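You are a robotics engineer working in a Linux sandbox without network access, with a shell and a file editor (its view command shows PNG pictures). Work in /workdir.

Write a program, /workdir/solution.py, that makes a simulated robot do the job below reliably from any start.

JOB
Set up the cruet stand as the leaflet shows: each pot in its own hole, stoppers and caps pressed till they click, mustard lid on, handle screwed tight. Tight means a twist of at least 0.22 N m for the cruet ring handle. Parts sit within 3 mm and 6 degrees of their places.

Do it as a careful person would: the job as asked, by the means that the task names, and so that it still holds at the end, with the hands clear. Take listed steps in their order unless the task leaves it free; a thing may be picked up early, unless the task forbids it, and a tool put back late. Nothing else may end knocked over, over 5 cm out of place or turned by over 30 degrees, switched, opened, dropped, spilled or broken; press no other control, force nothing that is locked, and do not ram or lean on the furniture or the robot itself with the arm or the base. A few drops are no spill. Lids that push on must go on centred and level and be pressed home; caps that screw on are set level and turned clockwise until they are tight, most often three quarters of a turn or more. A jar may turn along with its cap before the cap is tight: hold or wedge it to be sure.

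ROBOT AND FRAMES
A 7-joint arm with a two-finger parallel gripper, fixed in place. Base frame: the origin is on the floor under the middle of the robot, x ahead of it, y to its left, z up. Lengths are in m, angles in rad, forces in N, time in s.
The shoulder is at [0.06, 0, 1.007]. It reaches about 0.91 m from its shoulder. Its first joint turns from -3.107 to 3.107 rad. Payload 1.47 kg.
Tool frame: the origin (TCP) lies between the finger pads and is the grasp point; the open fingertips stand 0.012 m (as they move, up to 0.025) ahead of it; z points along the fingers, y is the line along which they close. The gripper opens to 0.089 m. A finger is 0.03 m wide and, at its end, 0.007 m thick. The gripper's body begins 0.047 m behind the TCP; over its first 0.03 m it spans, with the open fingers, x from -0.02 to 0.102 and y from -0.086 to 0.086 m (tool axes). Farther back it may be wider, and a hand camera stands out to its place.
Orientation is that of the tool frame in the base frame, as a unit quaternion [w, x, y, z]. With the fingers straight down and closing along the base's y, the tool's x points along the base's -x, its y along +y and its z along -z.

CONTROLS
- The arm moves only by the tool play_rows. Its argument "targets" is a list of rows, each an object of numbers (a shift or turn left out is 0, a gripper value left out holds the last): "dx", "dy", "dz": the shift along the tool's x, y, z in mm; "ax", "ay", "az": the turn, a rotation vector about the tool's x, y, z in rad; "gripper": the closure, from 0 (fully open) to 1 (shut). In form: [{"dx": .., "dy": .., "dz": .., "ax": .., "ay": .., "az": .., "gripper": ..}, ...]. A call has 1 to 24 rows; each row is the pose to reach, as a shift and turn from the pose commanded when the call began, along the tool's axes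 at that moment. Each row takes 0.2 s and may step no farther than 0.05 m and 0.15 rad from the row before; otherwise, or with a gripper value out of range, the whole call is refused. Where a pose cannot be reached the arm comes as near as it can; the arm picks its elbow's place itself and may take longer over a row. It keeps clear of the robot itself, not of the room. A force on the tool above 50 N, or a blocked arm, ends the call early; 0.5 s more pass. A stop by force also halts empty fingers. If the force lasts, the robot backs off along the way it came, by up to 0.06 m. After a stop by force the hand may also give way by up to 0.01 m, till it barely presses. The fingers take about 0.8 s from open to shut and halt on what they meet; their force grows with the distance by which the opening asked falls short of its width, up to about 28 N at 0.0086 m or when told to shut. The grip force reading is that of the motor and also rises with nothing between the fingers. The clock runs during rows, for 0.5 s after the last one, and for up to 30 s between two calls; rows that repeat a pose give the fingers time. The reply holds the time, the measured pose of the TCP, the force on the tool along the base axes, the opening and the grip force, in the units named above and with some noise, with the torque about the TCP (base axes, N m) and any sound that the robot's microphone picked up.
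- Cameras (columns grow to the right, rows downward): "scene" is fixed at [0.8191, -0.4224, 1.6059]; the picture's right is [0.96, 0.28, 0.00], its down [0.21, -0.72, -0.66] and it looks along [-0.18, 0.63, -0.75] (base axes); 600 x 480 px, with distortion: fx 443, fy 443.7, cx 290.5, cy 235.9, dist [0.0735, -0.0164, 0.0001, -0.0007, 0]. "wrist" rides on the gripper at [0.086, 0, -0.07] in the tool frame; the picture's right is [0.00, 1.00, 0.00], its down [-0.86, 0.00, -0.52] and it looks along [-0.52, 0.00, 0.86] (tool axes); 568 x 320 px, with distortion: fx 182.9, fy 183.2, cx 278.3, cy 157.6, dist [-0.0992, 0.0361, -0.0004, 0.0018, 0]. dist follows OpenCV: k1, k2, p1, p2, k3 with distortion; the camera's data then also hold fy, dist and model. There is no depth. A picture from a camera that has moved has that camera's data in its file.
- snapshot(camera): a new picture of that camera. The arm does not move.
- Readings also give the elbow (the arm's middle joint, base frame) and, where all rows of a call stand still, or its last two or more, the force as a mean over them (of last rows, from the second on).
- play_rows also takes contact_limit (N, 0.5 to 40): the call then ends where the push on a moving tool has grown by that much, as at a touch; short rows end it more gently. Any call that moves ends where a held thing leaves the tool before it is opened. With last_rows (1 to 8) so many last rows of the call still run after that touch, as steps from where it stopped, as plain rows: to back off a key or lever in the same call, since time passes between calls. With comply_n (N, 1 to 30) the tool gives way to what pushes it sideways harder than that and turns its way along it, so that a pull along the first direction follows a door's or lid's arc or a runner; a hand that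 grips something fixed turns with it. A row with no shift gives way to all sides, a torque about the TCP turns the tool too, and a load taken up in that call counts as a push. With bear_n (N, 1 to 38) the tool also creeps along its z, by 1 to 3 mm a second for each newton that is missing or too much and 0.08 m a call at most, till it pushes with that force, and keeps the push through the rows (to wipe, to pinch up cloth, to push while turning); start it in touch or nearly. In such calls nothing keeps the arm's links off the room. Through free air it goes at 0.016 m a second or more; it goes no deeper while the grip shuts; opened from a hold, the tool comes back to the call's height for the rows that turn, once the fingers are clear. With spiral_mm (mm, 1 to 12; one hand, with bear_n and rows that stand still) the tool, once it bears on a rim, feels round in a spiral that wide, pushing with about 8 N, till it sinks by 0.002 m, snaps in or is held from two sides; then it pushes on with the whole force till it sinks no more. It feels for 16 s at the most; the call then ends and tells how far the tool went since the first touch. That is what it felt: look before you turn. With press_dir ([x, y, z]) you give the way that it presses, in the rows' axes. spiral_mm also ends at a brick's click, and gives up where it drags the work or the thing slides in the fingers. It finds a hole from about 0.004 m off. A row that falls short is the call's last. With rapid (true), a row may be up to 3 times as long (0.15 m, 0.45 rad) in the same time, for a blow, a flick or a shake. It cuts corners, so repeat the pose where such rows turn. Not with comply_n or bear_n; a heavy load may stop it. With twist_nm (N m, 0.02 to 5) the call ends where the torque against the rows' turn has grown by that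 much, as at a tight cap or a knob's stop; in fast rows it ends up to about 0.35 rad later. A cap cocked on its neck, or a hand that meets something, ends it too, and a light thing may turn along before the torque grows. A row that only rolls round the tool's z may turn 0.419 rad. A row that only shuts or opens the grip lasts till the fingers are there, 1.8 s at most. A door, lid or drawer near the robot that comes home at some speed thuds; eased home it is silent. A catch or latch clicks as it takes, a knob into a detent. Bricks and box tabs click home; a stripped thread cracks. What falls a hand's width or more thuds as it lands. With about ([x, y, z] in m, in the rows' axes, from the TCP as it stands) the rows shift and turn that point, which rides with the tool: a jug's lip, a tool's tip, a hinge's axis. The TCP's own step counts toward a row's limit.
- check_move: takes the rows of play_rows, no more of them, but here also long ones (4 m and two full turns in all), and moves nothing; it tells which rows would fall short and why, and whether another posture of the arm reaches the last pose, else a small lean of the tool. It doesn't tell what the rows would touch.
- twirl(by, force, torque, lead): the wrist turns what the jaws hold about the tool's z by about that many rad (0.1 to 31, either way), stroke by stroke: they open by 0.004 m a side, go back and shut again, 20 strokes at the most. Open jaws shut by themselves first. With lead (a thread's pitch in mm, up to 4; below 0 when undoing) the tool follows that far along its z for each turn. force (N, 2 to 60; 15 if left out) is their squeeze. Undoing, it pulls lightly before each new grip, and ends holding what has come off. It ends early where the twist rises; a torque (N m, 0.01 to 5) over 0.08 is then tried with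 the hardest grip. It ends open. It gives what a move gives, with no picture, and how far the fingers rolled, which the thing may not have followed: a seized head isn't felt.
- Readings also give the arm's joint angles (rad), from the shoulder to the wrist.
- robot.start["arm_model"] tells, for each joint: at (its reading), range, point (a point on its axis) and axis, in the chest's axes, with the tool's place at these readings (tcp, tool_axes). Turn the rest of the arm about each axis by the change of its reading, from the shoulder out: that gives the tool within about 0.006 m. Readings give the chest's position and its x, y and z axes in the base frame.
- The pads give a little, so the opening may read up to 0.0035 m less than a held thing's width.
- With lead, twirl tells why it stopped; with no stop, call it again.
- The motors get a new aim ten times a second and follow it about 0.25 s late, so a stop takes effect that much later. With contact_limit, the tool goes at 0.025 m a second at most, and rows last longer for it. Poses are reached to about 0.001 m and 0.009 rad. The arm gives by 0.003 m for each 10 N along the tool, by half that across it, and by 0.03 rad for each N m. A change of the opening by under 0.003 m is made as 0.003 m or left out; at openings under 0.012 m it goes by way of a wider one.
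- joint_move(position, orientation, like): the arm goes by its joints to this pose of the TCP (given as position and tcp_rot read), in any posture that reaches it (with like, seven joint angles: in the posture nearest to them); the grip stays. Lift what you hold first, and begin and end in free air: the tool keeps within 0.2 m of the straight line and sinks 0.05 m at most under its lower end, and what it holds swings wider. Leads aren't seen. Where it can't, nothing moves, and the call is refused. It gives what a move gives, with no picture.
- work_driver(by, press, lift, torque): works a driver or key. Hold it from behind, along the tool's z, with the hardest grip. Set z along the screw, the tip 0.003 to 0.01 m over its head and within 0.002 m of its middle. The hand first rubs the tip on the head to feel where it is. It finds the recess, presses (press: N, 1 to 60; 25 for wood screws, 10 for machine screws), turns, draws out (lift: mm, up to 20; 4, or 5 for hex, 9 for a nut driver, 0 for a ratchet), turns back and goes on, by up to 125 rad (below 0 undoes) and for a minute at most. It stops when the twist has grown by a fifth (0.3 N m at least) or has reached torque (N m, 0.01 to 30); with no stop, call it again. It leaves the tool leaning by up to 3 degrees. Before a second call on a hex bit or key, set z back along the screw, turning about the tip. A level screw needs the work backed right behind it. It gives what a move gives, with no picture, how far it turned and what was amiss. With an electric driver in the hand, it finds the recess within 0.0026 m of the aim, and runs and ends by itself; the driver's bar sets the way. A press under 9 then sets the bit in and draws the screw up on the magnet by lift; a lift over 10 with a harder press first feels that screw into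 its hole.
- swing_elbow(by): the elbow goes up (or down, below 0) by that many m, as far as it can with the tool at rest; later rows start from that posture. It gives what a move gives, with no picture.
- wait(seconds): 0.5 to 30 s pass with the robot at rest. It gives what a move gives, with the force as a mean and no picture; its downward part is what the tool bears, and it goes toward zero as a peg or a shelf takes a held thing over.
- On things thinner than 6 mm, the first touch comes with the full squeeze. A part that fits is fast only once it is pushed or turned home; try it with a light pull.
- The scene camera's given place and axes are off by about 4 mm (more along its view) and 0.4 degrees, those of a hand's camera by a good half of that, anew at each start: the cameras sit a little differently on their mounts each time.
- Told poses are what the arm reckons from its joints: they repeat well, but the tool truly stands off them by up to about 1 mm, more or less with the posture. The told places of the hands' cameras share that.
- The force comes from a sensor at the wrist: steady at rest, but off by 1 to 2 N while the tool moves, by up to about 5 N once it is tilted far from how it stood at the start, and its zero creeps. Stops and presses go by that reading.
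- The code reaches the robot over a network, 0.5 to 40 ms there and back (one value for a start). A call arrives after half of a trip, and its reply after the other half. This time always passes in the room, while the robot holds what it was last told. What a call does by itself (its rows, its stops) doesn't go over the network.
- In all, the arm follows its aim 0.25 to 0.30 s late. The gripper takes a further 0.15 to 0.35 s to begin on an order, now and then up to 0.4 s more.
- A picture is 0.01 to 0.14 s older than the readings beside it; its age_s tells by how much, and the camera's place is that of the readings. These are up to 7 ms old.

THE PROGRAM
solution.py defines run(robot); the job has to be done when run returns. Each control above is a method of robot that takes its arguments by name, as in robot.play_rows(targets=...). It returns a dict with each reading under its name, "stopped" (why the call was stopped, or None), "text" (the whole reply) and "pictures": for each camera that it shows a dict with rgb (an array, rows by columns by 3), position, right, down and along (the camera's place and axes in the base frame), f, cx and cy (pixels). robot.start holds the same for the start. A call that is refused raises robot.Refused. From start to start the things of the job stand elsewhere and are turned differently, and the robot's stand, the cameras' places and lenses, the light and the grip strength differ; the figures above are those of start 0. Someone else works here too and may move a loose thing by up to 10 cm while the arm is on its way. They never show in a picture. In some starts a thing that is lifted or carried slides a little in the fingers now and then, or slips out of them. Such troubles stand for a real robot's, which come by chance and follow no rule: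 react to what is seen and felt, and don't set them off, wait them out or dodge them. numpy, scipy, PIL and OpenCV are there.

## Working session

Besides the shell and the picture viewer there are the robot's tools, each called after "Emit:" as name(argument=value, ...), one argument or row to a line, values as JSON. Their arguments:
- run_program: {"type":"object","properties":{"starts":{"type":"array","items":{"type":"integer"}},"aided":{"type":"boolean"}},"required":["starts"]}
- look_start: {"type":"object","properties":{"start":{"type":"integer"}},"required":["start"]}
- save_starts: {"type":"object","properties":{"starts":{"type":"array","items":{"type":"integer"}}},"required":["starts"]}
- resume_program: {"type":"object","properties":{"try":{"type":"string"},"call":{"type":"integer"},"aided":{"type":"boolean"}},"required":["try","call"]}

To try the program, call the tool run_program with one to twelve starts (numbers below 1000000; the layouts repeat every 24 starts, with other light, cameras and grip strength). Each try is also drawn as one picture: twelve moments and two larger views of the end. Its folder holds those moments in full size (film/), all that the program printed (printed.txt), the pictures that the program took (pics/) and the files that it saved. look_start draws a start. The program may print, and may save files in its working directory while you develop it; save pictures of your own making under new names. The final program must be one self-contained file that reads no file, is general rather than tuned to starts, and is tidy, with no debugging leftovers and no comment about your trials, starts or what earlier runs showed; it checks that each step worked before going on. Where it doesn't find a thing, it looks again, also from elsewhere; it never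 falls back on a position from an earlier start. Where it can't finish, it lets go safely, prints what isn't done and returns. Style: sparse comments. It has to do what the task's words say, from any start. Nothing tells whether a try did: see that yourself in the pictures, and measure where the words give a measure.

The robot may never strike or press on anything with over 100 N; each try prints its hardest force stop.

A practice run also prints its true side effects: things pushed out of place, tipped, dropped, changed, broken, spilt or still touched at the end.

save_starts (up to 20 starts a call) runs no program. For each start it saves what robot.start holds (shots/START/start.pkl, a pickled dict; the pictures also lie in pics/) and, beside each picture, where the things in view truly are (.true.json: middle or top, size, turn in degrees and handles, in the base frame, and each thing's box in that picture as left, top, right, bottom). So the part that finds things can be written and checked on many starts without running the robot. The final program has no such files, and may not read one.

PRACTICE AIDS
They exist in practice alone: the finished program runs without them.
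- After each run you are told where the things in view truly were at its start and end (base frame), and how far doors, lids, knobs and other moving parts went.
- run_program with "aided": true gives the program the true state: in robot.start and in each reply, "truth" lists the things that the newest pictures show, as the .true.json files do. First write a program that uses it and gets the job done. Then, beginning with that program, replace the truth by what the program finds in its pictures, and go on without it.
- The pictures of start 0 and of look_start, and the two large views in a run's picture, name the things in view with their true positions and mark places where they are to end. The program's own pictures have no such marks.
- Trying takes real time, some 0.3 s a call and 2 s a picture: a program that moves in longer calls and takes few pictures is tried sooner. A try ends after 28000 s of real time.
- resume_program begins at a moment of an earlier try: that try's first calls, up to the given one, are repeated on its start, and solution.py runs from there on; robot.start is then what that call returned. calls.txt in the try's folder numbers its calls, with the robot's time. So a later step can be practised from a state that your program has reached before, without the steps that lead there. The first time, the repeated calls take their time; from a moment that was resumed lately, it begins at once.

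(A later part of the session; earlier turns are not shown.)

```bash
cd /workdir/dev; wc -l p*.py; cat p1_base.py p2_shapes.py p3_arm.py
```

```text
  153 p1_base.py
  172 p2_shapes.py
  232 p3_arm.py
  126 p4_view.py
  293 p5_fit.py
  296 p6_eyes.py
  274 p7_plan.py
  463 p8_job.py
 2009 total
"""Sets up the cruet stand: sleeve, gallery, pots, lid and caps, cruets, stoppers, ring handle."""
import base64
import contextlib
import io
import itertools
import re
from dataclasses import dataclass
from functools import cache, cached_property

import cv2
import numpy as np
from numpy.linalg import inv
from scipy import ndimage, optimize
from scipy.spatial.transform import Rotation
from devlog import *  # DEV

MM = 1e-3
DEG = np.pi / 180
UP = np.array([0.0, 0.0, 1.0])
TABLE = 0.74
OPEN = 0.0888
BODY = 0.26  # the room that the robot itself needs round the origin


class Trouble(Exception):
    """A step did not work out; it may be tried again."""


# ---------------------------------------------------------------- geometry

def dot(a, b):
    return np.einsum('...i,...i', a, b)


def norm(v):
    return np.sqrt(dot(v, v))


def unit(v):
    return np.asarray(v) / (norm(v)[..., None] + 1e-12)


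def rot(vec):
    return Rotation.from_rotvec(vec).as_matrix()


def rotvec(R):
    return Rotation.from_matrix(R).as_rotvec()


def frame(R=np.eye(3), p=(0.0, 0.0, 0.0)):
    R, p = np.asarray(R), np.asarray(p)
    T = np.zeros(np.broadcast_shapes(R.shape[:-2], p.shape[:-1]) + (4, 4))
    T[..., :3, :3], T[..., :3, 3], T[..., 3, 3] = R, p, 1
    return T


def apply(T, points):
    """Points (n, 3) or (3,) through one pose, or (n, 3) through many."""
    shift = T[..., :3, 3] if T.ndim == 2 else T[..., None, :3, 3]
    return np.asarray(points) @ np.swapaxes(T[..., :3, :3], -1, -2) + shift


def shifted(T, by):
    return frame(p=by) @ T


def turn_z(angle):
    return frame(rot(np.multiply.outer(angle, UP)))


def heading(v):
    return np.arctan2(v[..., 1], v[..., 0])


def level(angle):
    return np.stack([np.cos(angle), np.sin(angle), 0 * angle], -1)


def angle_between(a, b):
    return np.arccos(np.clip(dot(unit(a), unit(b)), -1, 1))


def swing(a, b):
    """The smallest rotation that takes direction a to direction b."""
    n = np.cross(a, b)
    if norm(n) < 1e-9:
        n = np.cross(a, [0.6, 0.8, 0.1])
    return rot(unit(n) * angle_between(a, b))


def tool_rot(yaw, tilt=0.0):
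    """Fingers down, the camera looking toward yaw; tilt swings the fingers that way."""
    return rot(np.multiply.outer(yaw, UP)) @ rot(np.multiply.outer(tilt, [0, -1, 0])) @ np.diag([-1.0, 1.0, -1.0])


def grid(*axes):
    """Every combination of the values, one array for each axis."""
    return [values.ravel() for values in np.meshgrid(*axes, indexing='ij')]


def short_of(value, enough):
    return np.maximum(0, 1 - value / enough)


# ---------------------------------------------------------------- shapes, as signed distances

def beyond(a, b):
    """The signed distance to where both distances, at right angles to each other, are negative."""
    return np.sqrt(np.maximum(a, 0) ** 2 + np.maximum(b, 0) ** 2) + np.minimum(np.maximum(a, b), 0)


def off_axis(p, x=0.0, y=0.0):
    return np.sqrt((p[..., 0] - x * MM) ** 2 + (p[..., 1] - y * MM) ** 2)


def box(p, centre, half, corner=0.0):
    x, y, z = (np.abs(p[..., i] - centre[i] * MM) - half[i] * MM for i in range(3))
    return beyond(beyond(x + corner * MM, y + corner * MM) - corner * MM, z)


def slope(shape, p, step=0.3 * MM):
    d = shape(p[..., None, :] + step * np.vstack([np.eye(3), -np.eye(3)]))
    return (d[..., :3] - d[..., 3:]) / (2 * step)


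class Turned:
    """A solid of revolution about z, from its outline (radius, height) in mm."""
    STEP, RIM = 0.25, 30.0

    def __init__(self, outline):
        line = np.array(outline, float)
        self.outline = line * MM
        r = np.arange(0, line[:, 0].max() + self.RIM, self.STEP)
        z = np.arange(-self.RIM, line[-1, 1] + self.RIM, self.STEP)
        p = np.stack(np.meshgrid(r, z, indexing='ij'), -1)
        line = np.vstack([[0, line[0, 1]], line, [0, line[-1, 1]]])
        d = np.full(p.shape[:2], np.inf)
        for a, b in zip(line, line[1:]):
            t = np.clip((p - a) @ (b - a) / ((b - a) @ (b - a) + 1e-12), 0, 1)
            d = np.minimum(d, norm(p - a - t[..., None] * (b - a)))
        inside = p[..., 0] < np.interp(z, line[1:-1, 1], line[1:-1, 0], left=-1, right=-1)
        self.table = (np.where(inside, -d, d) * MM).astype(np.float32)

    def __call__(self, p):
        u = off_axis(p) / (self.STEP * MM)
        v = (p[..., 2] / MM + self.RIM) / self.STEP
        rows, cols = self.table.shape
        uc, vc = np.minimum(u, rows - 1.001), np.clip(v, 0, cols - 1.001)
        i, j = uc.astype(np.intp), vc.astype(np.intp)
        a, b, t, k = uc - i, vc - j, self.table.ravel(), i * cols + j
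        d = (t[k] * (1 - b) + t[k + 1] * b) * (1 - a) + (t[k + cols] * (1 - b) + t[k + cols + 1] * b) * a
        return d + np.sqrt((u - uc) ** 2 + (v - vc) ** 2) * self.STEP * MM
from p1_base import *  # DEV


SHAKER = Turned([(14.5, 0), (16.5, 2), (16.5, 56), (13.3, 56.1), (13.3, 62.5), (12, 64)])
CRUET = Turned([(21, 0), (23.5, 3), (23.5, 68), (21, 74), (12.5, 85), (10.7, 90), (10.7, 107), (12.5, 109),
                (12.5, 114)])
STEM = Turned([(12.5, 0), (12.5, 23), (5.8, 31), (5.8, 75), (3, 78)])
STUD = Turned([(6, 77), (4, 79), (4, 93), (1, 98)])
TURNED = {
    'sleeve': Turned([(14, 0), (14, 28)]),
    'mustard': Turned([(17.5, 0), (20, 3), (20, 54)]),
    'salt': SHAKER, 'pepper': SHAKER, 'oil': CRUET, 'vinegar': CRUET,
    'lid': Turned([(14, 0), (16, 2), (16, 6), (20, 6.1), (20, 9), (5.5, 12), (5, 16), (7.8, 20), (7.8, 24), (4, 28)]),
    'cap': Turned([(17, 0), (17, 13), (12.5, 17), (5, 18)]),
    'stopper': Turned([(5.7, 0), (7, 3), (7, 11), (11.8, 11.1), (11.8, 23.5), (10, 26.5), (6, 28)]),
}
RING_HEIGHT, RING_RADIUS, RING_WIRE = 98.5 * MM, 22 * MM, 4 * MM
# Where each pot goes, in mm on the foot (y toward the cruets), and the radii of its pad and hole.
SEATS = {'mustard': (0, -38.7, 18, 21), 'pepper': (66, -36, 14.7, 17.5), 'salt': (-66, -36, 14.7, 17.5),
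         'vinegar': (58, 30, 21.5, 24.5), 'oil': (-58, 30, 21.5, 24.5)}
BOARD_HALF = (135, 140, 4)


def handle_shape(p):
    wire = np.hypot(np.hypot(p[..., 0], p[..., 2] - RING_HEIGHT) - RING_RADIUS, p[..., 1]) - RING_WIRE
    return np.minimum(STEM(p), wire)


def gallery_shape(p):
    plate = box(p, (0, -1, 3), (93.7, 64.2, 3))
    for x, y, _, hole in SEATS.values():
        plate = np.maximum(plate, hole * MM - off_axis(p, x, y))
    return np.minimum(plate, box(p, (0, 0, 15), (13, 13, 15)))


def foot_shape(p):
    return np.minimum(np.minimum(box(p, (0, 0, 11), (99.3, 69.3, 11), 13.5), box(p, (0, 0, 39), (6, 6, 38))), STUD(p))


def rack_shape(p):
    return np.minimum(box(p, (0, 0, 4), BOARD_HALF), box(p, (0, 15, 11), (50, 14, 11)))


def rails_shape(p):
    rails = box(np.concatenate([np.abs(p[..., :1]), p[..., 1:]], -1), (28, 60, 8), (3.5, 60, 8))
    return np.minimum(np.minimum(box(p, (0, 0, 4), BOARD_HALF), rails), box(p, (-85, -85, 10), (4, 4, 10), 4))


def leaflet_shape(p):
    return box((p - [0, 0, 0.1325]) @ rot([54.2 * DEG, 0, 0]), (0, 0, 0), (210, 162, 2))


@dataclass
class Kind:
    shape: object
    height: float
    radius: float
    marks: tuple = ()  # mouths, pads and fixtures as discs: x, y, z, radius (mm), and the way they face

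    @property
    def bound(self):
        return np.hypot(self.height / 2, self.radius)

    @cached_property
    def corners(self):
        return np.transpose(grid(*zip(self.skin.min(0), self.skin.max(0))))

    @cached_property
    def skin(self):
        """Points on the surface, about 6 mm apart."""
        across, along = np.arange(-self.radius, self.radius + 0.006, 0.006), np.arange(0, self.height + 0.006, 0.006)
        p = np.stack(np.meshgrid(across, across, along), -1).reshape(-1, 3)
        p = p[np.abs(self.shape(p)) < 0.0035]
        for _ in range(2):
            p = p - self.shape(p)[:, None] * unit(slope(self.shape, p))
        return p


ENDS = {'sleeve': [(0, 0, 28, 9, 1), (0, 0, 0, 9, -1)], 'mustard': [(0, 0, 54, 16.5, 1)], 'lid': [(0, 0, 22, 7.8, 1)],
        'cap': [(0, 0, 17.3, 9, 1), (0, 0, 0, 14, -1)], 'stopper': [(0, 0, 27, 9, 1), (0, 0, 0, 5.7, -1)],
        'salt': [(0, 0, 64, 10.3, 1)], 'pepper': [(0, 0, 64, 10.3, 1)],
        'oil': [(0, 0, 114, 7.3, 1)], 'vinegar': [(0, 0, 114, 7.3, 1)]}
KINDS = {name: Kind(s, s.outline[-1, 1], s.outline[:, 0].max(), ENDS.get(name, ())) for name, s in TURNED.items()}
KINDS.update(
    handle=Kind(handle_shape, 0.125, 0.0265), gallery=Kind(gallery_shape, 0.03, 0.115),
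    foot=Kind(foot_shape, 0.098, 0.122, [(x, y, 22, pad, 1) for x, y, pad, _ in SEATS.values()]),
    rack=Kind(rack_shape, 0.022, 0.192, [(x, 15, 22, 14, 1) for x in (-36, -12, 12, 36)]),
    rails=Kind(rails_shape, 0.02, 0.195, [(-85, -85, 17, 5, 1)] + [(x, y, 15, 4, 1) for x in (-28, 28) for y in range(4, 120, 8)]),
    leaflet=Kind(leaflet_shape, 0.265, 0.232))
BOARDS = ('rack', 'rails')
CLASSES = ('board', 'leaflet', 'foot', 'gallery', 'sleeve', 'mustard', 'lid', 'salt', 'pepper', 'cap', 'oil', 'vinegar',
           'stopper', 'handle', 'mark')


@dataclass(eq=False)
class Thing:
    kind: str
    T: np.ndarray
    placed: bool = False
    lost: bool = False

    @property
    def label(self):
        return 'board' if self.kind in BOARDS else self.kind

    @property
    def axis(self):
        return self.T[:3, 2]

    @property
    def middle(self):
        return self.at(KINDS[self.kind].height / 2)

    def at(self, height):
        return self.T[:3, 3] + height * self.axis

    def skin(self, most):
        points = KINDS[self.kind].skin
        return apply(self.T, points[np.linspace(0, len(points) - 1, min(most, len(points))).astype(int)])

    def distance(self, points):
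        return KINDS[self.kind].shape((points - self.T[:3, 3]) @ self.T[:3, :3])


def clearance(balls, things, most=0.03, floor=TABLE):
    """The least gap between each set of balls (..., n, 4) and the floor or the things."""
    flat = balls.reshape(-1, 4)
    *centres, r = np.ascontiguousarray(flat.T)
    low, high = np.array(centres) - r, np.array(centres) + r
    gap, lowest, highest = np.minimum(low[2] - floor, most), low.min(1), high.max(1)
    for thing in things:
        corners = apply(thing.T, KINDS[thing.kind].corners)
        start, end = corners.min(0) - most, corners.max(0) + most
        if (lowest < end).all() and (highest > start).all():
            near = np.flatnonzero(((low < end[:, None]) & (high > start[:, None])).all(0))
            gap[near] = np.minimum(gap[near], thing.distance(flat[near, :3]) - r[near])
    return gap.reshape(balls.shape[:-1]).min(-1)


def as_balls(points, radius=0.0):
    return np.concatenate([points, np.full(points.shape[:-1] + (1,), radius)], -1)


def floor_under(point, things):
    column = np.array([(*point[:2], z) for z in np.arange(TABLE, max(point[2], TABLE + MM), 0.5 * MM)])
    return column[clearance(as_balls(column[:, None]), things) < 0.1 * MM, 2].max()


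def moved(T, balls):
    p = apply(T, balls[:, :3])
    return np.concatenate([p, np.broadcast_to(balls[:, 3:], p.shape[:-1] + (1,))], -1)


# ---------------------------------------------------------------- the hand

def tip_depth(width):
    return np.sqrt(0.055 ** 2 - (width / 2 - 0.009) ** 2) - 0.0299


def hand_balls(width):
    """The hand as balls (x, y, z, radius) in the tool frame; the pads are points."""
    w, t = width / 2 / MM, tip_depth(width) / MM
    pads = [(x, w + y, t - z, 0) for x in (-15, -7.5, 0, 7.5, 15) for y in (0, 7) for z in (0, 7, 14, 22, 30, 38)]
    links = [(x, w + 10, t - z, 4) for x in (-8, 0, 8) for z in (11, 19, 28, 37)]
    links += [(x, w + 11, t - 46, 9) for x in (-8, 8)] + [(x, (w + 31) / 2 + 2, (t - 122) / 2 + 8, 8) for x in (-8, 8)]
    links += [(0, w + 19, t - 54, 12), (0, w + 27, t - 63, 13), (0, w + 34, t - 76, 16)]
    links += [(x, y, -58, 14) for x in (-9, 9) for y in (0, 14, 28, 42)]
    links += [(x, y, -82, 22) for x in (-12, 12) for y in (0, 18, 36)]
    links += [(x, y, -115, 30) for x in (-11, 11) for y in (0, 24)] + [(0, 55, -145, 20)]
    links += [(-43, 6, -92, 20), (-43, 6, -115, 20), (90, 4, -80, 24), (68, 0, -105, 14), (50, 0, -122, 14)]
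    links += [(0, 0, z, 48) for z in (-175, -210, -245, -280)]
    return np.unique(np.vstack([pads + links, np.multiply(pads + links, (1, -1, 1, 1))]), axis=0) * MM
from p2_shapes import *  # DEV


# ---------------------------------------------------------------- the arm

class Chain:
    """The arm's kinematics, for many postures at once."""

    def __init__(self, start):
        model, chest = start['arm_model'], np.array(start['chest position'])
        self.zero = np.array(model['at'])
        self.low, self.high = np.array(model['range']).T + [[0.12], [-0.12]]
        self.low[3], self.high[3] = 0.62, 2.75  # short of a straight and of a folded elbow
        self.points, self.axes = np.array(model['point']) + chest, unit(np.array(model['axis']))
        self.tool = frame(np.array(model['tool_axes']).T, np.array(model['tcp']) + chest)
        self.cross, self.shoulder = np.cross(np.eye(3), self.axes[:, None]), self.points[1]

    def forward(self, q):
        R, t = np.eye(3), np.zeros((len(q), 3))
        points, axes = np.empty((2, len(q), 7, 3))
        for i, K in enumerate(self.cross):
            points[:, i], axes[:, i] = R @ self.points[i] + t, R @ self.axes[i]
            turn = (q[:, i] - self.zero[i])[:, None, None]
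            R = R @ (np.eye(3) + np.sin(turn) * K + (1 - np.cos(turn)) * (K @ K))
            t = points[:, i] - R @ self.points[i]
        return frame(R, t) @ self.tool, points, axes

    def inverse(self, T, q, rounds=12, settle=0.0):
        """Postures near q for the tool poses T, and which are reached; settle draws the elbow upright."""
        q = np.array(np.broadcast_to(q, (len(T), 7)))
        for k in range(rounds):
            now, points, axes = self.forward(q)
            error = np.hstack([T[:, :3, 3] - now[:, :3, 3], 0.3 * rotvec((T @ inv(now))[:, :3, :3])])
            J = np.concatenate([np.cross(axes, now[:, None, :3, 3] - points), 0.3 * axes], 2)
            Jt = J.transpose(0, 2, 1)
            wish = -settle * (k < rounds - 4) * q * [0, 0, 1, 0, 0.15, 0, 0]
            rest = error[..., None] - Jt @ wish[..., None]
            step = wish + (J @ np.linalg.solve(Jt @ J + 2e-4 * np.eye(6), rest))[..., 0]
            q += step / np.maximum(1, np.abs(step).max(1, keepdims=True) / 0.6)
            q[:, :6] = np.clip(q[:, :6], self.low[:6], self.high[:6])
        if settle:
            q[:, 6] = (q[:, 6] + np.pi) % (2 * np.pi) - np.pi
        return q, (norm(error) < 0.7 * MM) & (np.abs(q[:, 6]) < self.high[6]) & (off_axis(T[:, :3, 3]) > BODY)

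    def postures(self, T):
        bearing = heading(T[:, :3, 3] - 0.25 * T[:, :3, 2] - self.shoulder)
        q = np.tile([0, 0.3, 0, 1.7, 0, 1.1, 0], (len(T), 1))
        q[:, 0] = bearing
        x = (inv(self.forward(q)[0]) @ T)[:, :3, :3]
        q[:, 6] = np.arctan2(x[:, 1, 0] - x[:, 0, 1], x[:, 0, 0] + x[:, 1, 1])
        return self.inverse(T, q, 20, 0.4)

    def balls(self, q):
        """The wrist and the forearm as balls, and the tool's pose."""
        T, points, axes = self.forward(q)
        wrist, forearm = points[:, 5:6], axes[:, 4:5]
        back = forearm * np.sign(((points[:, 3:4] - wrist) * forearm).sum(-1, keepdims=True))
        p = np.concatenate([wrist + axes[:, 5:6] * np.array([[-0.04], [0.04]]),
                            wrist + back * np.arange(0.05, 0.36, 0.05)[:, None]], 1)
        return as_balls(p, 0.062), T


class Refused(Trouble):
    """The robot did not take a call."""


class Arm:
    """Moves the robot, clear of the things that are known."""

    def __init__(self, robot, things):
        self.robot, self.things, self.chain = robot, things, Chain(robot.start)
        self.floor, self.squeezing, self.clicks = TABLE, False, 0
        self.held = self.hold = self.taken = None  # the part in the fingers, its pose there, and that pose when taken
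        self.take(robot.start)

    def take(self, reply):
        w, x, y, z = reply['tcp_rot']
        self.T = frame(Rotation.from_quat([x, y, z, w]).as_matrix(), reply['position'])
        self.q, self.width = np.array(reply['joint angles']), reply['gripper_width']
        self.force = np.array(reply.get('mean force', reply['ft_force']))
        if self.held:
            self.held.T = self.T @ self.hold

    def call(self, name, **args):
        try:
            reply = getattr(self.robot, name)(**args)
        except self.robot.Refused as why:
            log('   REFUSED', name, why)  # DEV
            raise Refused(f'{name} was refused: {why}') from None
        self.take(reply)
        self.clicks += bool(re.search('heard:.*(snap|click)', reply['text']))
        log_reply(name, args, reply)  # DEV
        if self.held and 'left the tool' in (reply['stopped'] or ''):
            self.lose()
        return reply

    def lose(self):
        part, self.held = self.held, None
        part.T, part.lost = shifted(part.T, UP * (TABLE + KINDS[part.kind].radius - part.middle[2])), True
        raise Trouble(f'the {part.kind} slipped out')

    def grip(self, width):
        self.squeezing = width == 0
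        return self.call('play_rows', targets=[{'gripper': float(np.clip(1 - width / OPEN, 0, 1))}])

    def line(self, T, step=0.03, **options):
        """A straight move; the reply tells whether it was stopped."""
        while True:
            D = inv(self.T) @ T
            way = np.r_[D[:3, 3] / MM, rotvec(D[:3, :3])]
            count = int(np.ceil(max(norm(D[:3, 3]) / step, norm(way[3:]) / 0.12, 1)))
            rows = [dict(zip(('dx', 'dy', 'dz', 'ax', 'ay', 'az'), (way * (i + 1) / count).tolist()))
                    for i in range(min(count, 24))]
            before = self.T
            reply = self.call('play_rows', targets=rows, **options)
            if count <= 24 or reply['stopped'] or norm((self.T - before)[:3, 3]) < step:
                return reply

    def reach(self, T, within=0.6 * MM, **options):
        """A straight move through free air that has to arrive."""
        for _ in range(3):
            stopped = self.line(T, **options)['stopped']
            off = inv(self.T) @ T
            miss = norm(off[:3, 3]) + 0.08 * norm(rotvec(off[:3, :3]))
            if stopped or miss < within:
                break
        if miss > within + 3 * MM:
            raise Trouble(f'the hand did not get there ({stopped or "out of reach"})')

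    def nudge(self, by, **options):
        return self.line(shifted(self.T, by), **options)

    def roll(self, angle, step, **options):
        count = min(int(np.ceil(abs(angle) / step)), 24)
        return self.call('play_rows', targets=[{'az': angle * (i + 1) / count} for i in range(count)], **options)

    def twist(self):
        return np.mean([self.call('wait', seconds=0.5)['moment'][2] for _ in range(3)])

    def sag(self):
        """The way in which to push so that the tool, as the arm gives, goes straight down."""
        return -UP - 0.25 * unit((self.T[:3, 3] - self.chain.shoulder) * [1, 1, 0])

    def push(self, force, zero, depth):
        """Presses down till something clicks, or the force or the depth is reached; gives the greatest force."""
        lowest, clicks, most = self.T[2, 3] - depth, self.clicks, 0.0
        for _ in range(14):
            load = self.force - zero
            most = max(most, load[2])
            if load[2] > force or self.T[2, 3] < lowest or self.clicks > clicks:
                break
            down = min(0.005, 0.001 + 0.0004 * (force - load[2]))
            if self.nudge(self.sag() * down + load * [1, 1, 0] * 0.15 * MM, step=0.002)['stopped']:
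                break
        return most

    def ease(self, zero):
        """Backs off till the tool barely presses."""
        for _ in range(4):
            load = self.force - zero
            if load[2] < 3:
                break
            self.nudge(-self.sag() * (load[2] - 1) * 0.5 * MM + load * [1, 1, 0] * 0.15 * MM, step=0.005)

    def body(self):
        """The hand and what it holds, as balls in the tool frame."""
        parts = [hand_balls(self.width)]
        if self.held:
            parts.append(as_balls(Thing(self.held.kind, self.hold).skin(300), 2 * MM))
        return np.vstack(parts)

    def gaps(self, q, body):
        """How clear the postures are, and where they put the tool."""
        links, T = self.chain.balls(q)
        others = [thing for thing in self.things if thing is not self.held]
        return clearance(np.concatenate([moved(T, body), links], 1), others, floor=self.floor), T[:, :3, 3]

    @staticmethod
    def between(a, b, step):
        count = int(np.ceil(max(np.abs(b - a)[:6].max(), abs(b - a)[6] / 4, 1e-6) / step))
        return a + np.linspace(0, 1, count + 1)[1:, None] * (b - a)

    def route(self, goal):
        """Postures that lead to the goal, straight or over raised stations; none if there is no way."""
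        body, ends = self.body(), np.array([self.q, goal])
        end_gaps, end_points = self.gaps(ends, body)

        def free(a, b, step=0.02):
            gaps, points = self.gaps(self.between(a, b, step), body)
            need = end_gaps - 2 * MM + 0.15 * norm(points[:, None] - end_points)
            return (gaps >= np.minimum(need.min(1), 0.025)).all()

        if free(self.q, goal):
            return [goal]
        stations = []
        for q, T in zip(ends, self.chain.forward(ends)[0]):
            up, back = grid([0, 0.03, 0.07, 0.12, 0.2, 0.3], [0, 0.04, 0.12, 0.25])
            inward = unit((self.chain.shoulder - T[:3, 3]) * [1, 1, 0])
            postures, reached = self.chain.inverse(shifted(T, np.outer(up, UP) + np.outer(back, inward)), q)
            stations.append([(cost, p) for cost, p, ok in zip(up + 1.5 * back, postures, reached) if ok and free(q, p)])
        for (_, a), (_, b) in sorted(itertools.product(*stations), key=lambda pair: pair[0][0] + pair[1][0]):
            if free(a, b, 0.15) and free(a, b):
                return [a, b, goal]
        return []

    def travel(self, T, goal=None):
        """Goes by the joints to a pose in free air."""
        if goal is None:
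            (goal,), (reached,) = self.chain.postures(T[None])
            if not reached:
                raise Trouble('a pose is out of reach')
        last, stations = self.q, self.route(goal)
        if not stations:
            raise Trouble('there is no free way')
        for station in stations:
            if np.abs(station - last).max() > 3e-3:
                for q in self.between(last, station, 0.9):
                    self.swing_to(q)
            last = station

    def swing_to(self, q):
        T = self.chain.forward(q[None])[0][0]
        x, y, z, w = Rotation.from_matrix(T[:3, :3]).as_quat().tolist()
        try:
            stopped = self.call('joint_move', position=T[:3, 3].tolist(), orientation=[w, x, y, z],
                                like=q.tolist())['stopped']
        except Refused:
            for T in self.chain.forward(self.between(self.q, q, 0.25))[0]:
                self.reach(T, 10 * MM)
            return
        if stopped:
            raise Trouble(f'the arm was stopped: {stopped}')
```

```bash
cd /workdir/dev; cat p4_view.py p5_fit.py
```

```text
from p3_arm import *  # DEV


# ---------------------------------------------------------------- pictures

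ROWS = 288  # below this row the wrist camera sees only the palm


def fold(x):
    h, w, c = x.shape
    return x.reshape(h // 2, 2, w // 2, 2, c).transpose(0, 2, 1, 3, 4).reshape(h // 2, w // 2, 4 * c)


def unfold(x):
    h, w, c = x.shape
    return x.reshape(h, w, 2, 2, c // 4).transpose(0, 2, 1, 3, 4).reshape(2 * h, 2 * w, c // 4)


class Segmenter:
    """A small U-Net that gives, for each pixel, the share that each class covers."""

    def __init__(self, weights=None):
        if weights is None and 'WEIGHTS' not in globals():  # DEV
            weights = dev_weights()  # DEV
        if weights is None:
            stored = np.load(io.BytesIO(base64.b85decode(WEIGHTS)))
            weights = [(stored[f'w{i}'] * stored[f's{i}'], stored[f'b{i}']) for i in range(len(stored) // 3)]
        self.weights = weights

    def __call__(self, rgb):
        layers = iter(self.weights)

        def mix(x):
            w, b = next(layers)
            return x @ w + b

        def conv(x):
            (w, b), (rows, cols, _), padded = next(layers), x.shape, np.pad(x, ((1, 1), (1, 1), (0, 0)))
            return np.maximum(b + sum(padded[i:i + rows, j:j + cols] @ w[i, j] for i in range(3) for j in range(3)), 0)

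        cols = rgb.shape[1]
        x = np.pad(rgb, ((0, 0), (0, -cols % 16), (0, 0)), 'edge').astype(np.float32)
        x = conv(conv(fold(np.sqrt(x) / 3 - 3.3)))
        skips = []
        for _ in range(3):
            skips.append(x)
            x = mix(fold(x))
            x = x + conv(conv(x))
        while skips:
            x = unfold(mix(x)) + skips.pop()
            x = x + conv(x)
        x = unfold(mix(conv(x)))[:, :cols]
        shares = np.exp(x[..., :-1] - x[..., :-1].max(-1, keepdims=True))
        shares = np.dstack([shares[..., 1:] / shares.sum(-1, keepdims=True), 0.5 + 0.5 * np.tanh(x[..., -1] / 2)])
        return dict(zip(CLASSES, np.ascontiguousarray(np.moveaxis(np.round(255 * shares).astype(np.uint8), -1, 0))))


def camera_pose(picture):
    return frame(rot(rotvec(np.array([picture['right'], picture['down'], picture['along']]).T)), picture['position'])


class View:
    """A wrist picture, segmented, with the camera's place."""

    def __init__(self, picture, maps, tool, width, mount):
        self.told = camera_pose(picture)
        self.lens = np.array([[picture['f'], 0, picture['cx']], [0, picture['fy'], picture['cy']], [0, 0, 1]])
        self.dist, self.size = np.array(picture['dist'], float), (ROWS, picture['rgb'].shape[1])
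        self.maps, self.tool, self.width, self.mount = maps, tool, width, mount
        self.outlines, self.carried = {}, []

    @property
    def T(self):
        return self.told @ self.mount

    def project(self, points):
        """Pixels of the points, and which of them lie in the picture."""
        p = apply(inv(self.T), points)
        z = np.maximum(p[..., 2], 0.4 * norm(p))
        x, y = p[..., 0] / z, p[..., 1] / z
        (k1, k2, p1, p2, k3), r2 = self.dist, x * x + y * y
        scale = 1 + r2 * (k1 + r2 * (k2 + r2 * k3)) + 2 * (p1 * y + p2 * x)
        uv = np.stack([x * scale + p2 * r2, y * scale + p1 * r2], -1) * self.lens.diagonal()[:2] + self.lens[:2, 2]
        return uv, (z == p[..., 2]) & (uv >= 0).all(-1) & (uv <= np.array(self.size[::-1]) - 1).all(-1)

    def rays(self, uv):
        """Directions of the pixels in the camera's frame."""
        if not len(uv):
            return np.zeros((0, 3))
        xy = cv2.undistortPointsIter(uv[:, None].astype(float), self.lens, self.dist, None, None, (1, 20, 0))[:, 0]
        return unit(np.c_[xy, np.ones(len(xy))])

    @cached_property
    def open(self):
        """The pixels that the fingers leave free."""
        mask = np.ones(self.size, np.uint8)
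        w, t = self.width / 2 / MM, tip_depth(self.width) / MM
        slabs = (((15.5, w, w + 7.5, t + 0.5), (15.5, w, w + 7.5, t - 39)),
                 ((11, w + 6, w + 14, t - 7), (11, w + 4, w + 16, t - 38)),
                 ((14, w + 2, w + 19, t - 38), (14, w + 2, w + 23, t - 55)),
                 ((13, w + 6, w + 25, t - 48), (13, 30, max(w + 38, 62), -58)),
                 ((14, w + 2, w + 16, t - 44), (14, 8, 32, -55)))
        for slab, side in itertools.product(slabs, (-1, 1)):
            corners = [(s * x, side * y, z) for x, y0, y1, z in slab for s in (-1, 1) for y in (y0, y1)]
            uv = self.project(apply(self.tool, np.array(corners) * MM))[0]
            cv2.fillConvexPoly(mask, cv2.convexHull(np.round(uv).astype(np.int32)), 0)
        return cv2.erode(mask, np.ones((3, 3))).astype(bool)

    def share(self, name, uv, inside=True):
        """The class's share at the pixels, and which of them can be seen."""
        u, v = np.moveaxis(np.clip(np.round(uv).astype(int), 0, np.array(self.size[::-1]) - 1), -1, 0)
        return self.maps[name][v, u] / 255, inside & self.open[v, u]

    def outline(self, name):
        """Rays through the class's borders, to a fraction of a pixel, and how sharp the border is there."""
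        if name not in self.outlines:
            m = self.maps[name].astype(np.float32) / 255 - 0.5
            points, sharpness = [], []
            for step in ((0, 1), (1, 0)):
                a, b = m[:m.shape[0] - step[0], :m.shape[1] - step[1]], m[step[0]:, step[1]:]
                v, u = np.nonzero((a * b < 0) & self.open[step[0]:, step[1]:])
                a, b = a[v, u], b[v, u]
                points.append(np.c_[u, v] + (a / (a - b))[:, None] * step[::-1])
                sharpness.append(np.abs(a - b))
            self.outlines[name] = self.rays(np.vstack(points)), np.concatenate(sharpness)
        return self.outlines[name]
from p4_view import *  # DEV


# ---------------------------------------------------------------- finding things in pictures

PIXEL = 1 / 183
FREE = np.array([0.03, 0.03, 0.03, 1.0, 1.0, 1.0])  # how far a pose may stray: x, y, z and the three turns
FLAT = np.array([0.03, 0.03, 1e-5, 1e-4, 1e-4, 1.0])
LEVEL = np.array([0.03, 0.03, 5e-4, 1e-4, 1e-4, 1.0])
STILL = np.array([3e-4, 3e-4, 1e-5, 1e-4, 1e-4, 0.002])
SNUG = np.array([0.001, 0.001, 3e-4, 1e-4, 1e-4, 1.0])
FLIP = frame(rot([np.pi, 0, 0]))


def nearest(thing, origins, rays, limit=np.inf, rounds=3):
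    """How far along each ray it passes closest to the thing, and how close."""
    half, rows = KINDS[thing.kind].bound, np.arange(len(rays))
    t, limit = ((thing.middle - origins) * rays).sum(-1), np.reshape(limit, (-1, 1))
    for count in [int(9 + half / 0.004) if half < 0.15 else 25] + [7] * rounds:
        ts = np.clip(t[:, None] + np.linspace(-half, half, count), 0.02, limit)
        d = thing.distance(origins[..., None, :] + rays[:, None] * ts[..., None])
        k = d.argmin(1)
        t, half = ts[rows, k], 2 * half / (count - 1)
    return t, d[rows, k]


def on_marks(thing, origins, rays):
    """The same for the edges of the thing's marks, with the way out of the mark."""
    x, y, z, radius, facing = np.array(KINDS[thing.kind].marks).T
    towards = (rays @ thing.axis)[:, None]
    centres = apply(thing.T, np.c_[x, y, z] * MM) - origins[..., None, :]
    t = (centres @ thing.axis) / np.where(np.abs(towards) < 1e-3, 1e-3, towards)
    off = rays[:, None] * t[..., None] - centres
    d = np.where((towards * facing < -0.12) & (t > 0), norm(off) - radius * MM, 1.0)
    rows, k = np.arange(len(rays)), d.argmin(1)
    out = unit(off[rows, k])
    out = out - thing.axis * (out * rays).sum(-1, keepdims=True) / np.where(np.abs(towards) < 0.1, 1, towards)
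    return np.maximum(t[rows, k], 0.02), d[rows, k] / norm(out), unit(out)


def passes(thing, origin, rays, margin):
    to = thing.middle - origin
    return (rays @ to > 0) & (norm(np.cross(rays, to)) < KINDS[thing.kind].bound + margin) | (norm(to) < KINDS[thing.kind].bound)


def hidden(origin, rays, t, others):
    covered = np.zeros(len(rays), bool)
    for other in others:
        near = passes(other, origin, rays, 0.003) & ~covered
        if other.kind not in BOARDS and near.any():
            along, d = nearest(other, origin, rays[near], t[near] - 4 * MM, 1)
            covered[near] = d < 0.5 * MM + along * PIXEL
    return covered


class Edges:
    """The rays along a thing's outline and marks in some views, and the pose that it is expected near."""

    def __init__(self, thing, views, others, leeway=FREE, axes=np.eye(3), most=150):
        self.thing, self.views, self.leeway, self.axes, self.anchor = thing, views, leeway, axes, thing.T
        found = [np.zeros((0, 6))]
        for (i, view), mark in itertools.product(enumerate(views), range(1 + bool(KINDS[thing.kind].marks))):
            own, sharpness = view.outline('mark' if mark else thing.label)
            origin, rays = view.T[:3, 3], own @ view.T[:3, :3].T
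            keep = np.flatnonzero(passes(thing, origin, rays, 0.008))
            keep = keep[np.linspace(0, len(keep) - 1, min(len(keep), most)).astype(int)]
            if len(keep):
                t = (on_marks if mark else nearest)(thing, origin, rays[keep])[0]
                keep = keep[~hidden(origin, rays[keep], t, others + view.carried)]
                weight = np.minimum(sharpness[keep] / 0.5, 1) ** 2 * min(1, 30 / (len(keep) + 1))
                found.append(np.c_[own[keep], weight, np.tile([i, mark], (len(keep), 1))])
        found = np.vstack(found)
        self.own, self.weight, self.index, self.mark = found[:, :3], found[:, 3], found[:, 4].astype(int), found[:, 5] > 0

    def equations(self, scale):
        """Weighted misses in pixels, and how they change with the thing's pose and with the camera's mount."""
        cameras = np.array([view.T for view in self.views])[self.index]
        R, origins = cameras[:, :3, :3], cameras[:, :3, 3]
        rays = (R @ self.own[..., None])[..., 0]
        thing, mark = self.thing, self.mark
        t, d, out = np.zeros(len(rays)), np.zeros(len(rays)), np.zeros_like(rays)
        t[~mark], d[~mark] = nearest(thing, origins[~mark], rays[~mark])
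        out[~mark] = slope(thing.distance, (origins + rays * t[:, None])[~mark])
        if mark.any():
            t[mark], d[mark], out[mark] = on_marks(thing, origins[mark], rays[mark])
        out -= rays * (out * rays).sum(-1, keepdims=True)
        self.miss = d / (t * PIXEL)
        root = np.sqrt(self.weight) * (norm(out) > 0.25) / (1 + (self.miss / scale) ** 2) / 0.4
        out, arm = unit(out) * (root / (t * PIXEL))[:, None], rays * t[:, None]
        by_pose = -np.hstack([out @ self.axes, np.cross(origins + arm - thing.middle, out) @ self.axes])
        by_mount = np.hstack([(v[:, None] @ R)[:, 0] for v in (out, np.cross(arm, out))])
        return self.miss * root, by_pose, by_mount

    def strayed(self):
        anchor = Thing(self.thing.kind, self.anchor)
        return np.r_[(self.thing.middle - anchor.middle) @ self.axes, rotvec((self.thing.T @ inv(anchor.T))[:3, :3]) @ self.axes]

    def shift(self, step):
        middle, axis, turn = self.thing.middle, self.thing.axis, self.axes @ step[3:]
        R = rot(turn - axis * (axis @ turn) * (self.thing.kind in TURNED))
        self.thing.T = frame(R, middle + self.axes @ step[:3] - R @ middle) @ self.thing.T


def fit(edges, scales=(6, 4, 3, 2, 1.5, 1.2, 1.2), mount=None, slack=(0.004,) * 3 + (0.006,) * 3):
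    """Moves the things, and the camera's mount if given, till their outlines match."""
    prior = np.concatenate([e.leeway for e in edges] + [[1e-7] * 6 if mount is None else slack]) ** -2.0
    for scale in scales:
        off = np.zeros(6) if mount is None else np.r_[mount[:3, 3], rotvec(mount[:3, :3])]
        H, g = np.diag(prior), prior * np.concatenate([e.strayed() for e in edges] + [off])
        for i, e in enumerate(edges):
            miss, by_pose, by_mount = e.equations(scale)
            J, own = np.hstack([by_pose, by_mount]), np.r_[6 * i:6 * i + 6, -6:0]
            H[np.ix_(own, own)] += J.T @ J
            g[own] += J.T @ miss
        damping = np.tile([0.004] * 3 + [0.12] * 3, len(edges) + 1) ** -2.0
        step = -np.linalg.solve(H + np.diag(damping), g).reshape(-1, 6)
        for e, own in zip(edges, step):
            e.shift(own * (1.3 if scale > 1.5 else 1))
        if mount is not None:
            mount[:] = mount @ frame(rot(step[-1, 3:]), step[-1, :3])


class Patch:
    """Pixels round a thing in some views, to tell how well a pose explains them."""

    def __init__(self, thing, views, others, across=30):
        self.parts, bound = [], KINDS[thing.kind].bound
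        shell = thing.middle + bound * unit(np.array(list(itertools.product((-1, 0, 1), repeat=3)), float))
        for view in views:
            uv = np.clip(view.project(shell)[0], 0, np.array(view.size[::-1]) - 1)
            low, high = uv.min(0), uv.max(0)
            step = max(1, np.sqrt(np.prod(high - low)) / across)
            uv = np.round(np.mgrid[low[0]:high[0]:step, low[1]:high[1]:step].reshape(2, -1).T)
            (share, free), marks = view.share(thing.label, uv), view.share('mark', uv)[0]
            origin, rays = view.T[:3, 3], view.rays(uv) @ view.T[:3, :3].T
            free &= passes(thing, origin, rays, 0)
            if free.any():
                t = nearest(thing, origin, rays[free], rounds=1)[0]
                free[free] = (share[free] > 0.5) | ~hidden(origin, rays[free], t, others + view.carried)
            self.parts.append((origin, rays[free], share[free], (marks * share)[free]))

    def overlaps(self, thing):
        """For each view the area that model and picture share, and the area that either covers."""
        sums = np.zeros((len(self.parts), 2))
        for total, (origin, rays, share, marks) in zip(sums, self.parts):
            if len(rays):
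                layers = [(nearest(thing, origin, rays, rounds=2), share, 1)]
                if KINDS[thing.kind].marks:
                    layers.append((on_marks(thing, origin, rays), marks, 1.5))
                for (t, d, *_), seen, weight in layers:
                    model = np.clip(0.5 - d / (t * PIXEL), 0, 1)
                    total += weight * np.array([np.minimum(model, seen).sum(), np.maximum(model, seen).sum()])
        return sums

    def agreement(self, thing):
        shared, either = self.overlaps(thing).sum(0)
        return shared / (either + 3)


class Votes:
    """A grid over the table that tells where the views agree on a class."""
    CELL = 0.01

    def __init__(self, views, centre, half, height):
        self.corner = np.r_[centre[:2] - half, TABLE + self.CELL / 2]
        counts = np.round(np.array([2 * half, 2 * half, height]) / self.CELL).astype(int)
        cells = self.corner + self.CELL * np.moveaxis(np.indices(counts), 0, -1)
        self.views, self.pixels = views, []
        for view in views:
            uv, inside = view.project(cells)
            u, v = np.moveaxis(np.round(uv * inside[..., None]).astype(np.int32), -1, 0)
            self.pixels.append((v * view.size[1] + u, inside & view.open[v, u] & (off_axis(cells) > BODY)))

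    def of(self, label):
        total, count, best = 0, 0, 0
        for view, (pixel, free) in zip(self.views, self.pixels):
            share = view.maps[label].ravel()[pixel] * free / np.float32(255)
            total, count, best = total + share, count + free, np.maximum(best, share)
        return (total - best) / np.maximum(count - 1, 1).astype(np.float32) * (count > 1)

    def spots(self, kind, most, lift=0.0):
        """Likely poses: big things level and that far above the table, parts upright at any height."""
        size, votes = KINDS[kind], self.of(Thing(kind, None).label)
        if size.bound < 0.1:
            score, yaws = ndimage.gaussian_filter(votes, size.bound / 2.2 / self.CELL, mode='constant'), None
        else:
            skin = Thing(kind, frame(p=UP * lift)).skin(260)
            padded, (nx, ny, nz) = np.pad(np.moveaxis(votes, 2, 0), ((0, 0), (25, 25), (25, 25))), votes.shape
            yaws = np.arange(0, 360, 7.5) * DEG
            cells = np.round(apply(turn_z(yaws), skin) / self.CELL + [25, 25, -0.45]).astype(int)
            score = np.dstack([sum(padded[min(k, nz - 1), i:i + nx, j:j + ny] for i, j, k in c) for c in cells]) / len(skin)
        found = []
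        while len(found) < most and score.max() > 0.04:
            i, j, k = np.unravel_index(score.argmax(), score.shape)
            p = self.corner + self.CELL * np.array([i, j, k])
            if yaws is None:
                found.append(frame(p=p - UP * size.height / 2))
            else:
                found.append(frame(rot(UP * yaws[k]), [p[0], p[1], TABLE + lift]))
            r = int(np.ceil(size.radius * (1.3 if yaws is None else 0.9) / self.CELL))
            score[max(i - r, 0):i + r + 1, max(j - r, 0):j + r + 1] = 0
        return found


def about_middle(kind, T, turns):
    centre = frame(p=UP * KINDS[kind].height / 2)
    return T @ centre @ turns @ inv(centre)


def guesses(kind, T):
    """Poses about the same middle from which to start fitting."""
    if KINDS[kind].bound > 0.1:
        return T @ turn_z(np.arange(0, 360, 30 if kind == 'leaflet' else 90) * DEG)
    lying = turn_z(np.arange(8) * 45 * DEG) @ frame(rot([90 * DEG, 0, 0]))
    ends = turn_z(np.arange(3) * 60 * DEG) if kind == 'handle' else np.array([np.eye(4), FLIP])
    upright = frame(p=Thing(kind, T).middle - UP * KINDS[kind].height / 2)
    return np.concatenate([[T], about_middle(kind, upright, np.concatenate([ends, lying]))])


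def leeway_of(kind):
    if kind == 'gallery':
        return np.array([0.03, 0.03, 0.01, 0.15, 0.15, 1.0])
    return FLAT if KINDS[kind].bound > 0.1 else FREE


def refine(thing, views, others, leeway=None, scales=(3, 2, 1.5, 1.2, 1.2), **options):
    fit([Edges(thing, views, others, leeway_of(thing.kind) if leeway is None else leeway, **options)], scales)
    return thing


def slide_to_cover(thing, views, others):
    """Fits a sheet by the area that it covers; its outline alone would draw it toward the camera."""
    def slid(by):
        return Thing(thing.kind, thing.T @ frame(rot(UP * by[2]), [by[0], by[1], 0]))

    patch, simplex = Patch(thing, views, others), np.vstack([np.zeros(3), np.diag([0.03, 0.03, 0.15])])
    best = optimize.minimize(lambda by: -patch.agreement(slid(by)), simplex[0], method='Nelder-Mead',
                             options={'initial_simplex': simplex, 'maxfev': 70})
    thing.T = slid(best.x).T


def standing(thing, way, height):
    """The thing stood on one end, with that end at the height."""
    R = swing(thing.axis, way * UP) @ thing.T[:3, :3]
    return Thing(thing.kind, frame(R, [*thing.middle[:2], height + KINDS[thing.kind].height * (way < 0)]))


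def unlikely(thing, others, views):
    """A penalty for reaching into the table or a board, or for hanging in the air."""
    slack = min(0.02 * min(norm(view.T[:3, 3] - thing.middle) for view in views), 0.008)
    points = thing.skin(120)
    ground = np.c_[points[:, :2], np.full(len(points), TABLE + 0.004)]
    for board in others:
        if board.kind in BOARDS:
            ground[board.distance(ground) < -0.0035, 2] = TABLE + 0.012
    sunk, afloat = (ground - points)[:, 2].max() - 0.004, clearance(as_balls(points), others)
    return np.clip((max(sunk, afloat * (thing.kind != 'gallery')) / slack - 1) * 0.12, 0, 0.3)


def identify(kind, T, views, others, seat=None):
    """The pose near T that best explains the views, how well it does, and its lead over quite different poses."""
    tries = [Thing(kind, guess) for guess in guesses(kind, T)]
    patch = Patch(tries[0], views, others)
    edges = Edges(tries[0], views, others, leeway_of(kind), most=40)
    for thing in tries:
        edges.thing, edges.anchor = thing, thing.T
        fit([edges], (10, 6, 4, 3, 2, 2))
    tries = [refine(thing, views, others, most=80) for thing in sorted(tries, key=patch.agreement)[-3:]]
    best, small = max(tries, key=patch.agreement), KINDS[kind].bound < 0.1
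    if small:
        tries.append(refine(Thing(kind, about_middle(kind, best.T, FLIP)), views, others, most=80))
        floor = floor_under(best.middle, others)
        tries += [refine(standing(best, way, floor), views, others, LEVEL, most=80) for way in (1, -1)]
        if seat is not None and norm(seat - best.middle) < 0.08:
            tries.append(refine(Thing(kind, frame(standing(best, 1, 0).T[:3, :3], seat)), views, others, SNUG, most=80))
    patch = Patch(best, views, others, 45)
    scores = np.array([patch.agreement(thing) - unlikely(thing, others, views) for thing in tries])
    scores[4:] += 0.02
    scores[6:] += 0.15 * (1 - scores.max())
    best = tries[scores.argmax()]
    turn = np.array([angle_between(*(t.axis if small else t.T[:3, 0] for t in (thing, best))) for thing in tries])
    rivals = scores[(turn > 50 * DEG) & ((turn < 130 * DEG) | (kind != 'sleeve'))]
    return best, scores.max(), scores.max() - rivals.max(initial=0)


def presence(view, thing, others):
    """How much of the thing the view should show, and how much of that it does show."""
    points, origin = thing.skin(60), view.T[:3, 3]
    share, free = view.share(thing.label, *view.project(points))
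    if free.any():
        sight = points[free] - origin
        free[free] = ~hidden(origin, unit(sight), norm(sight), others + view.carried)
    return free.mean(), share[free].sum() / max(free.sum(), 1)
```

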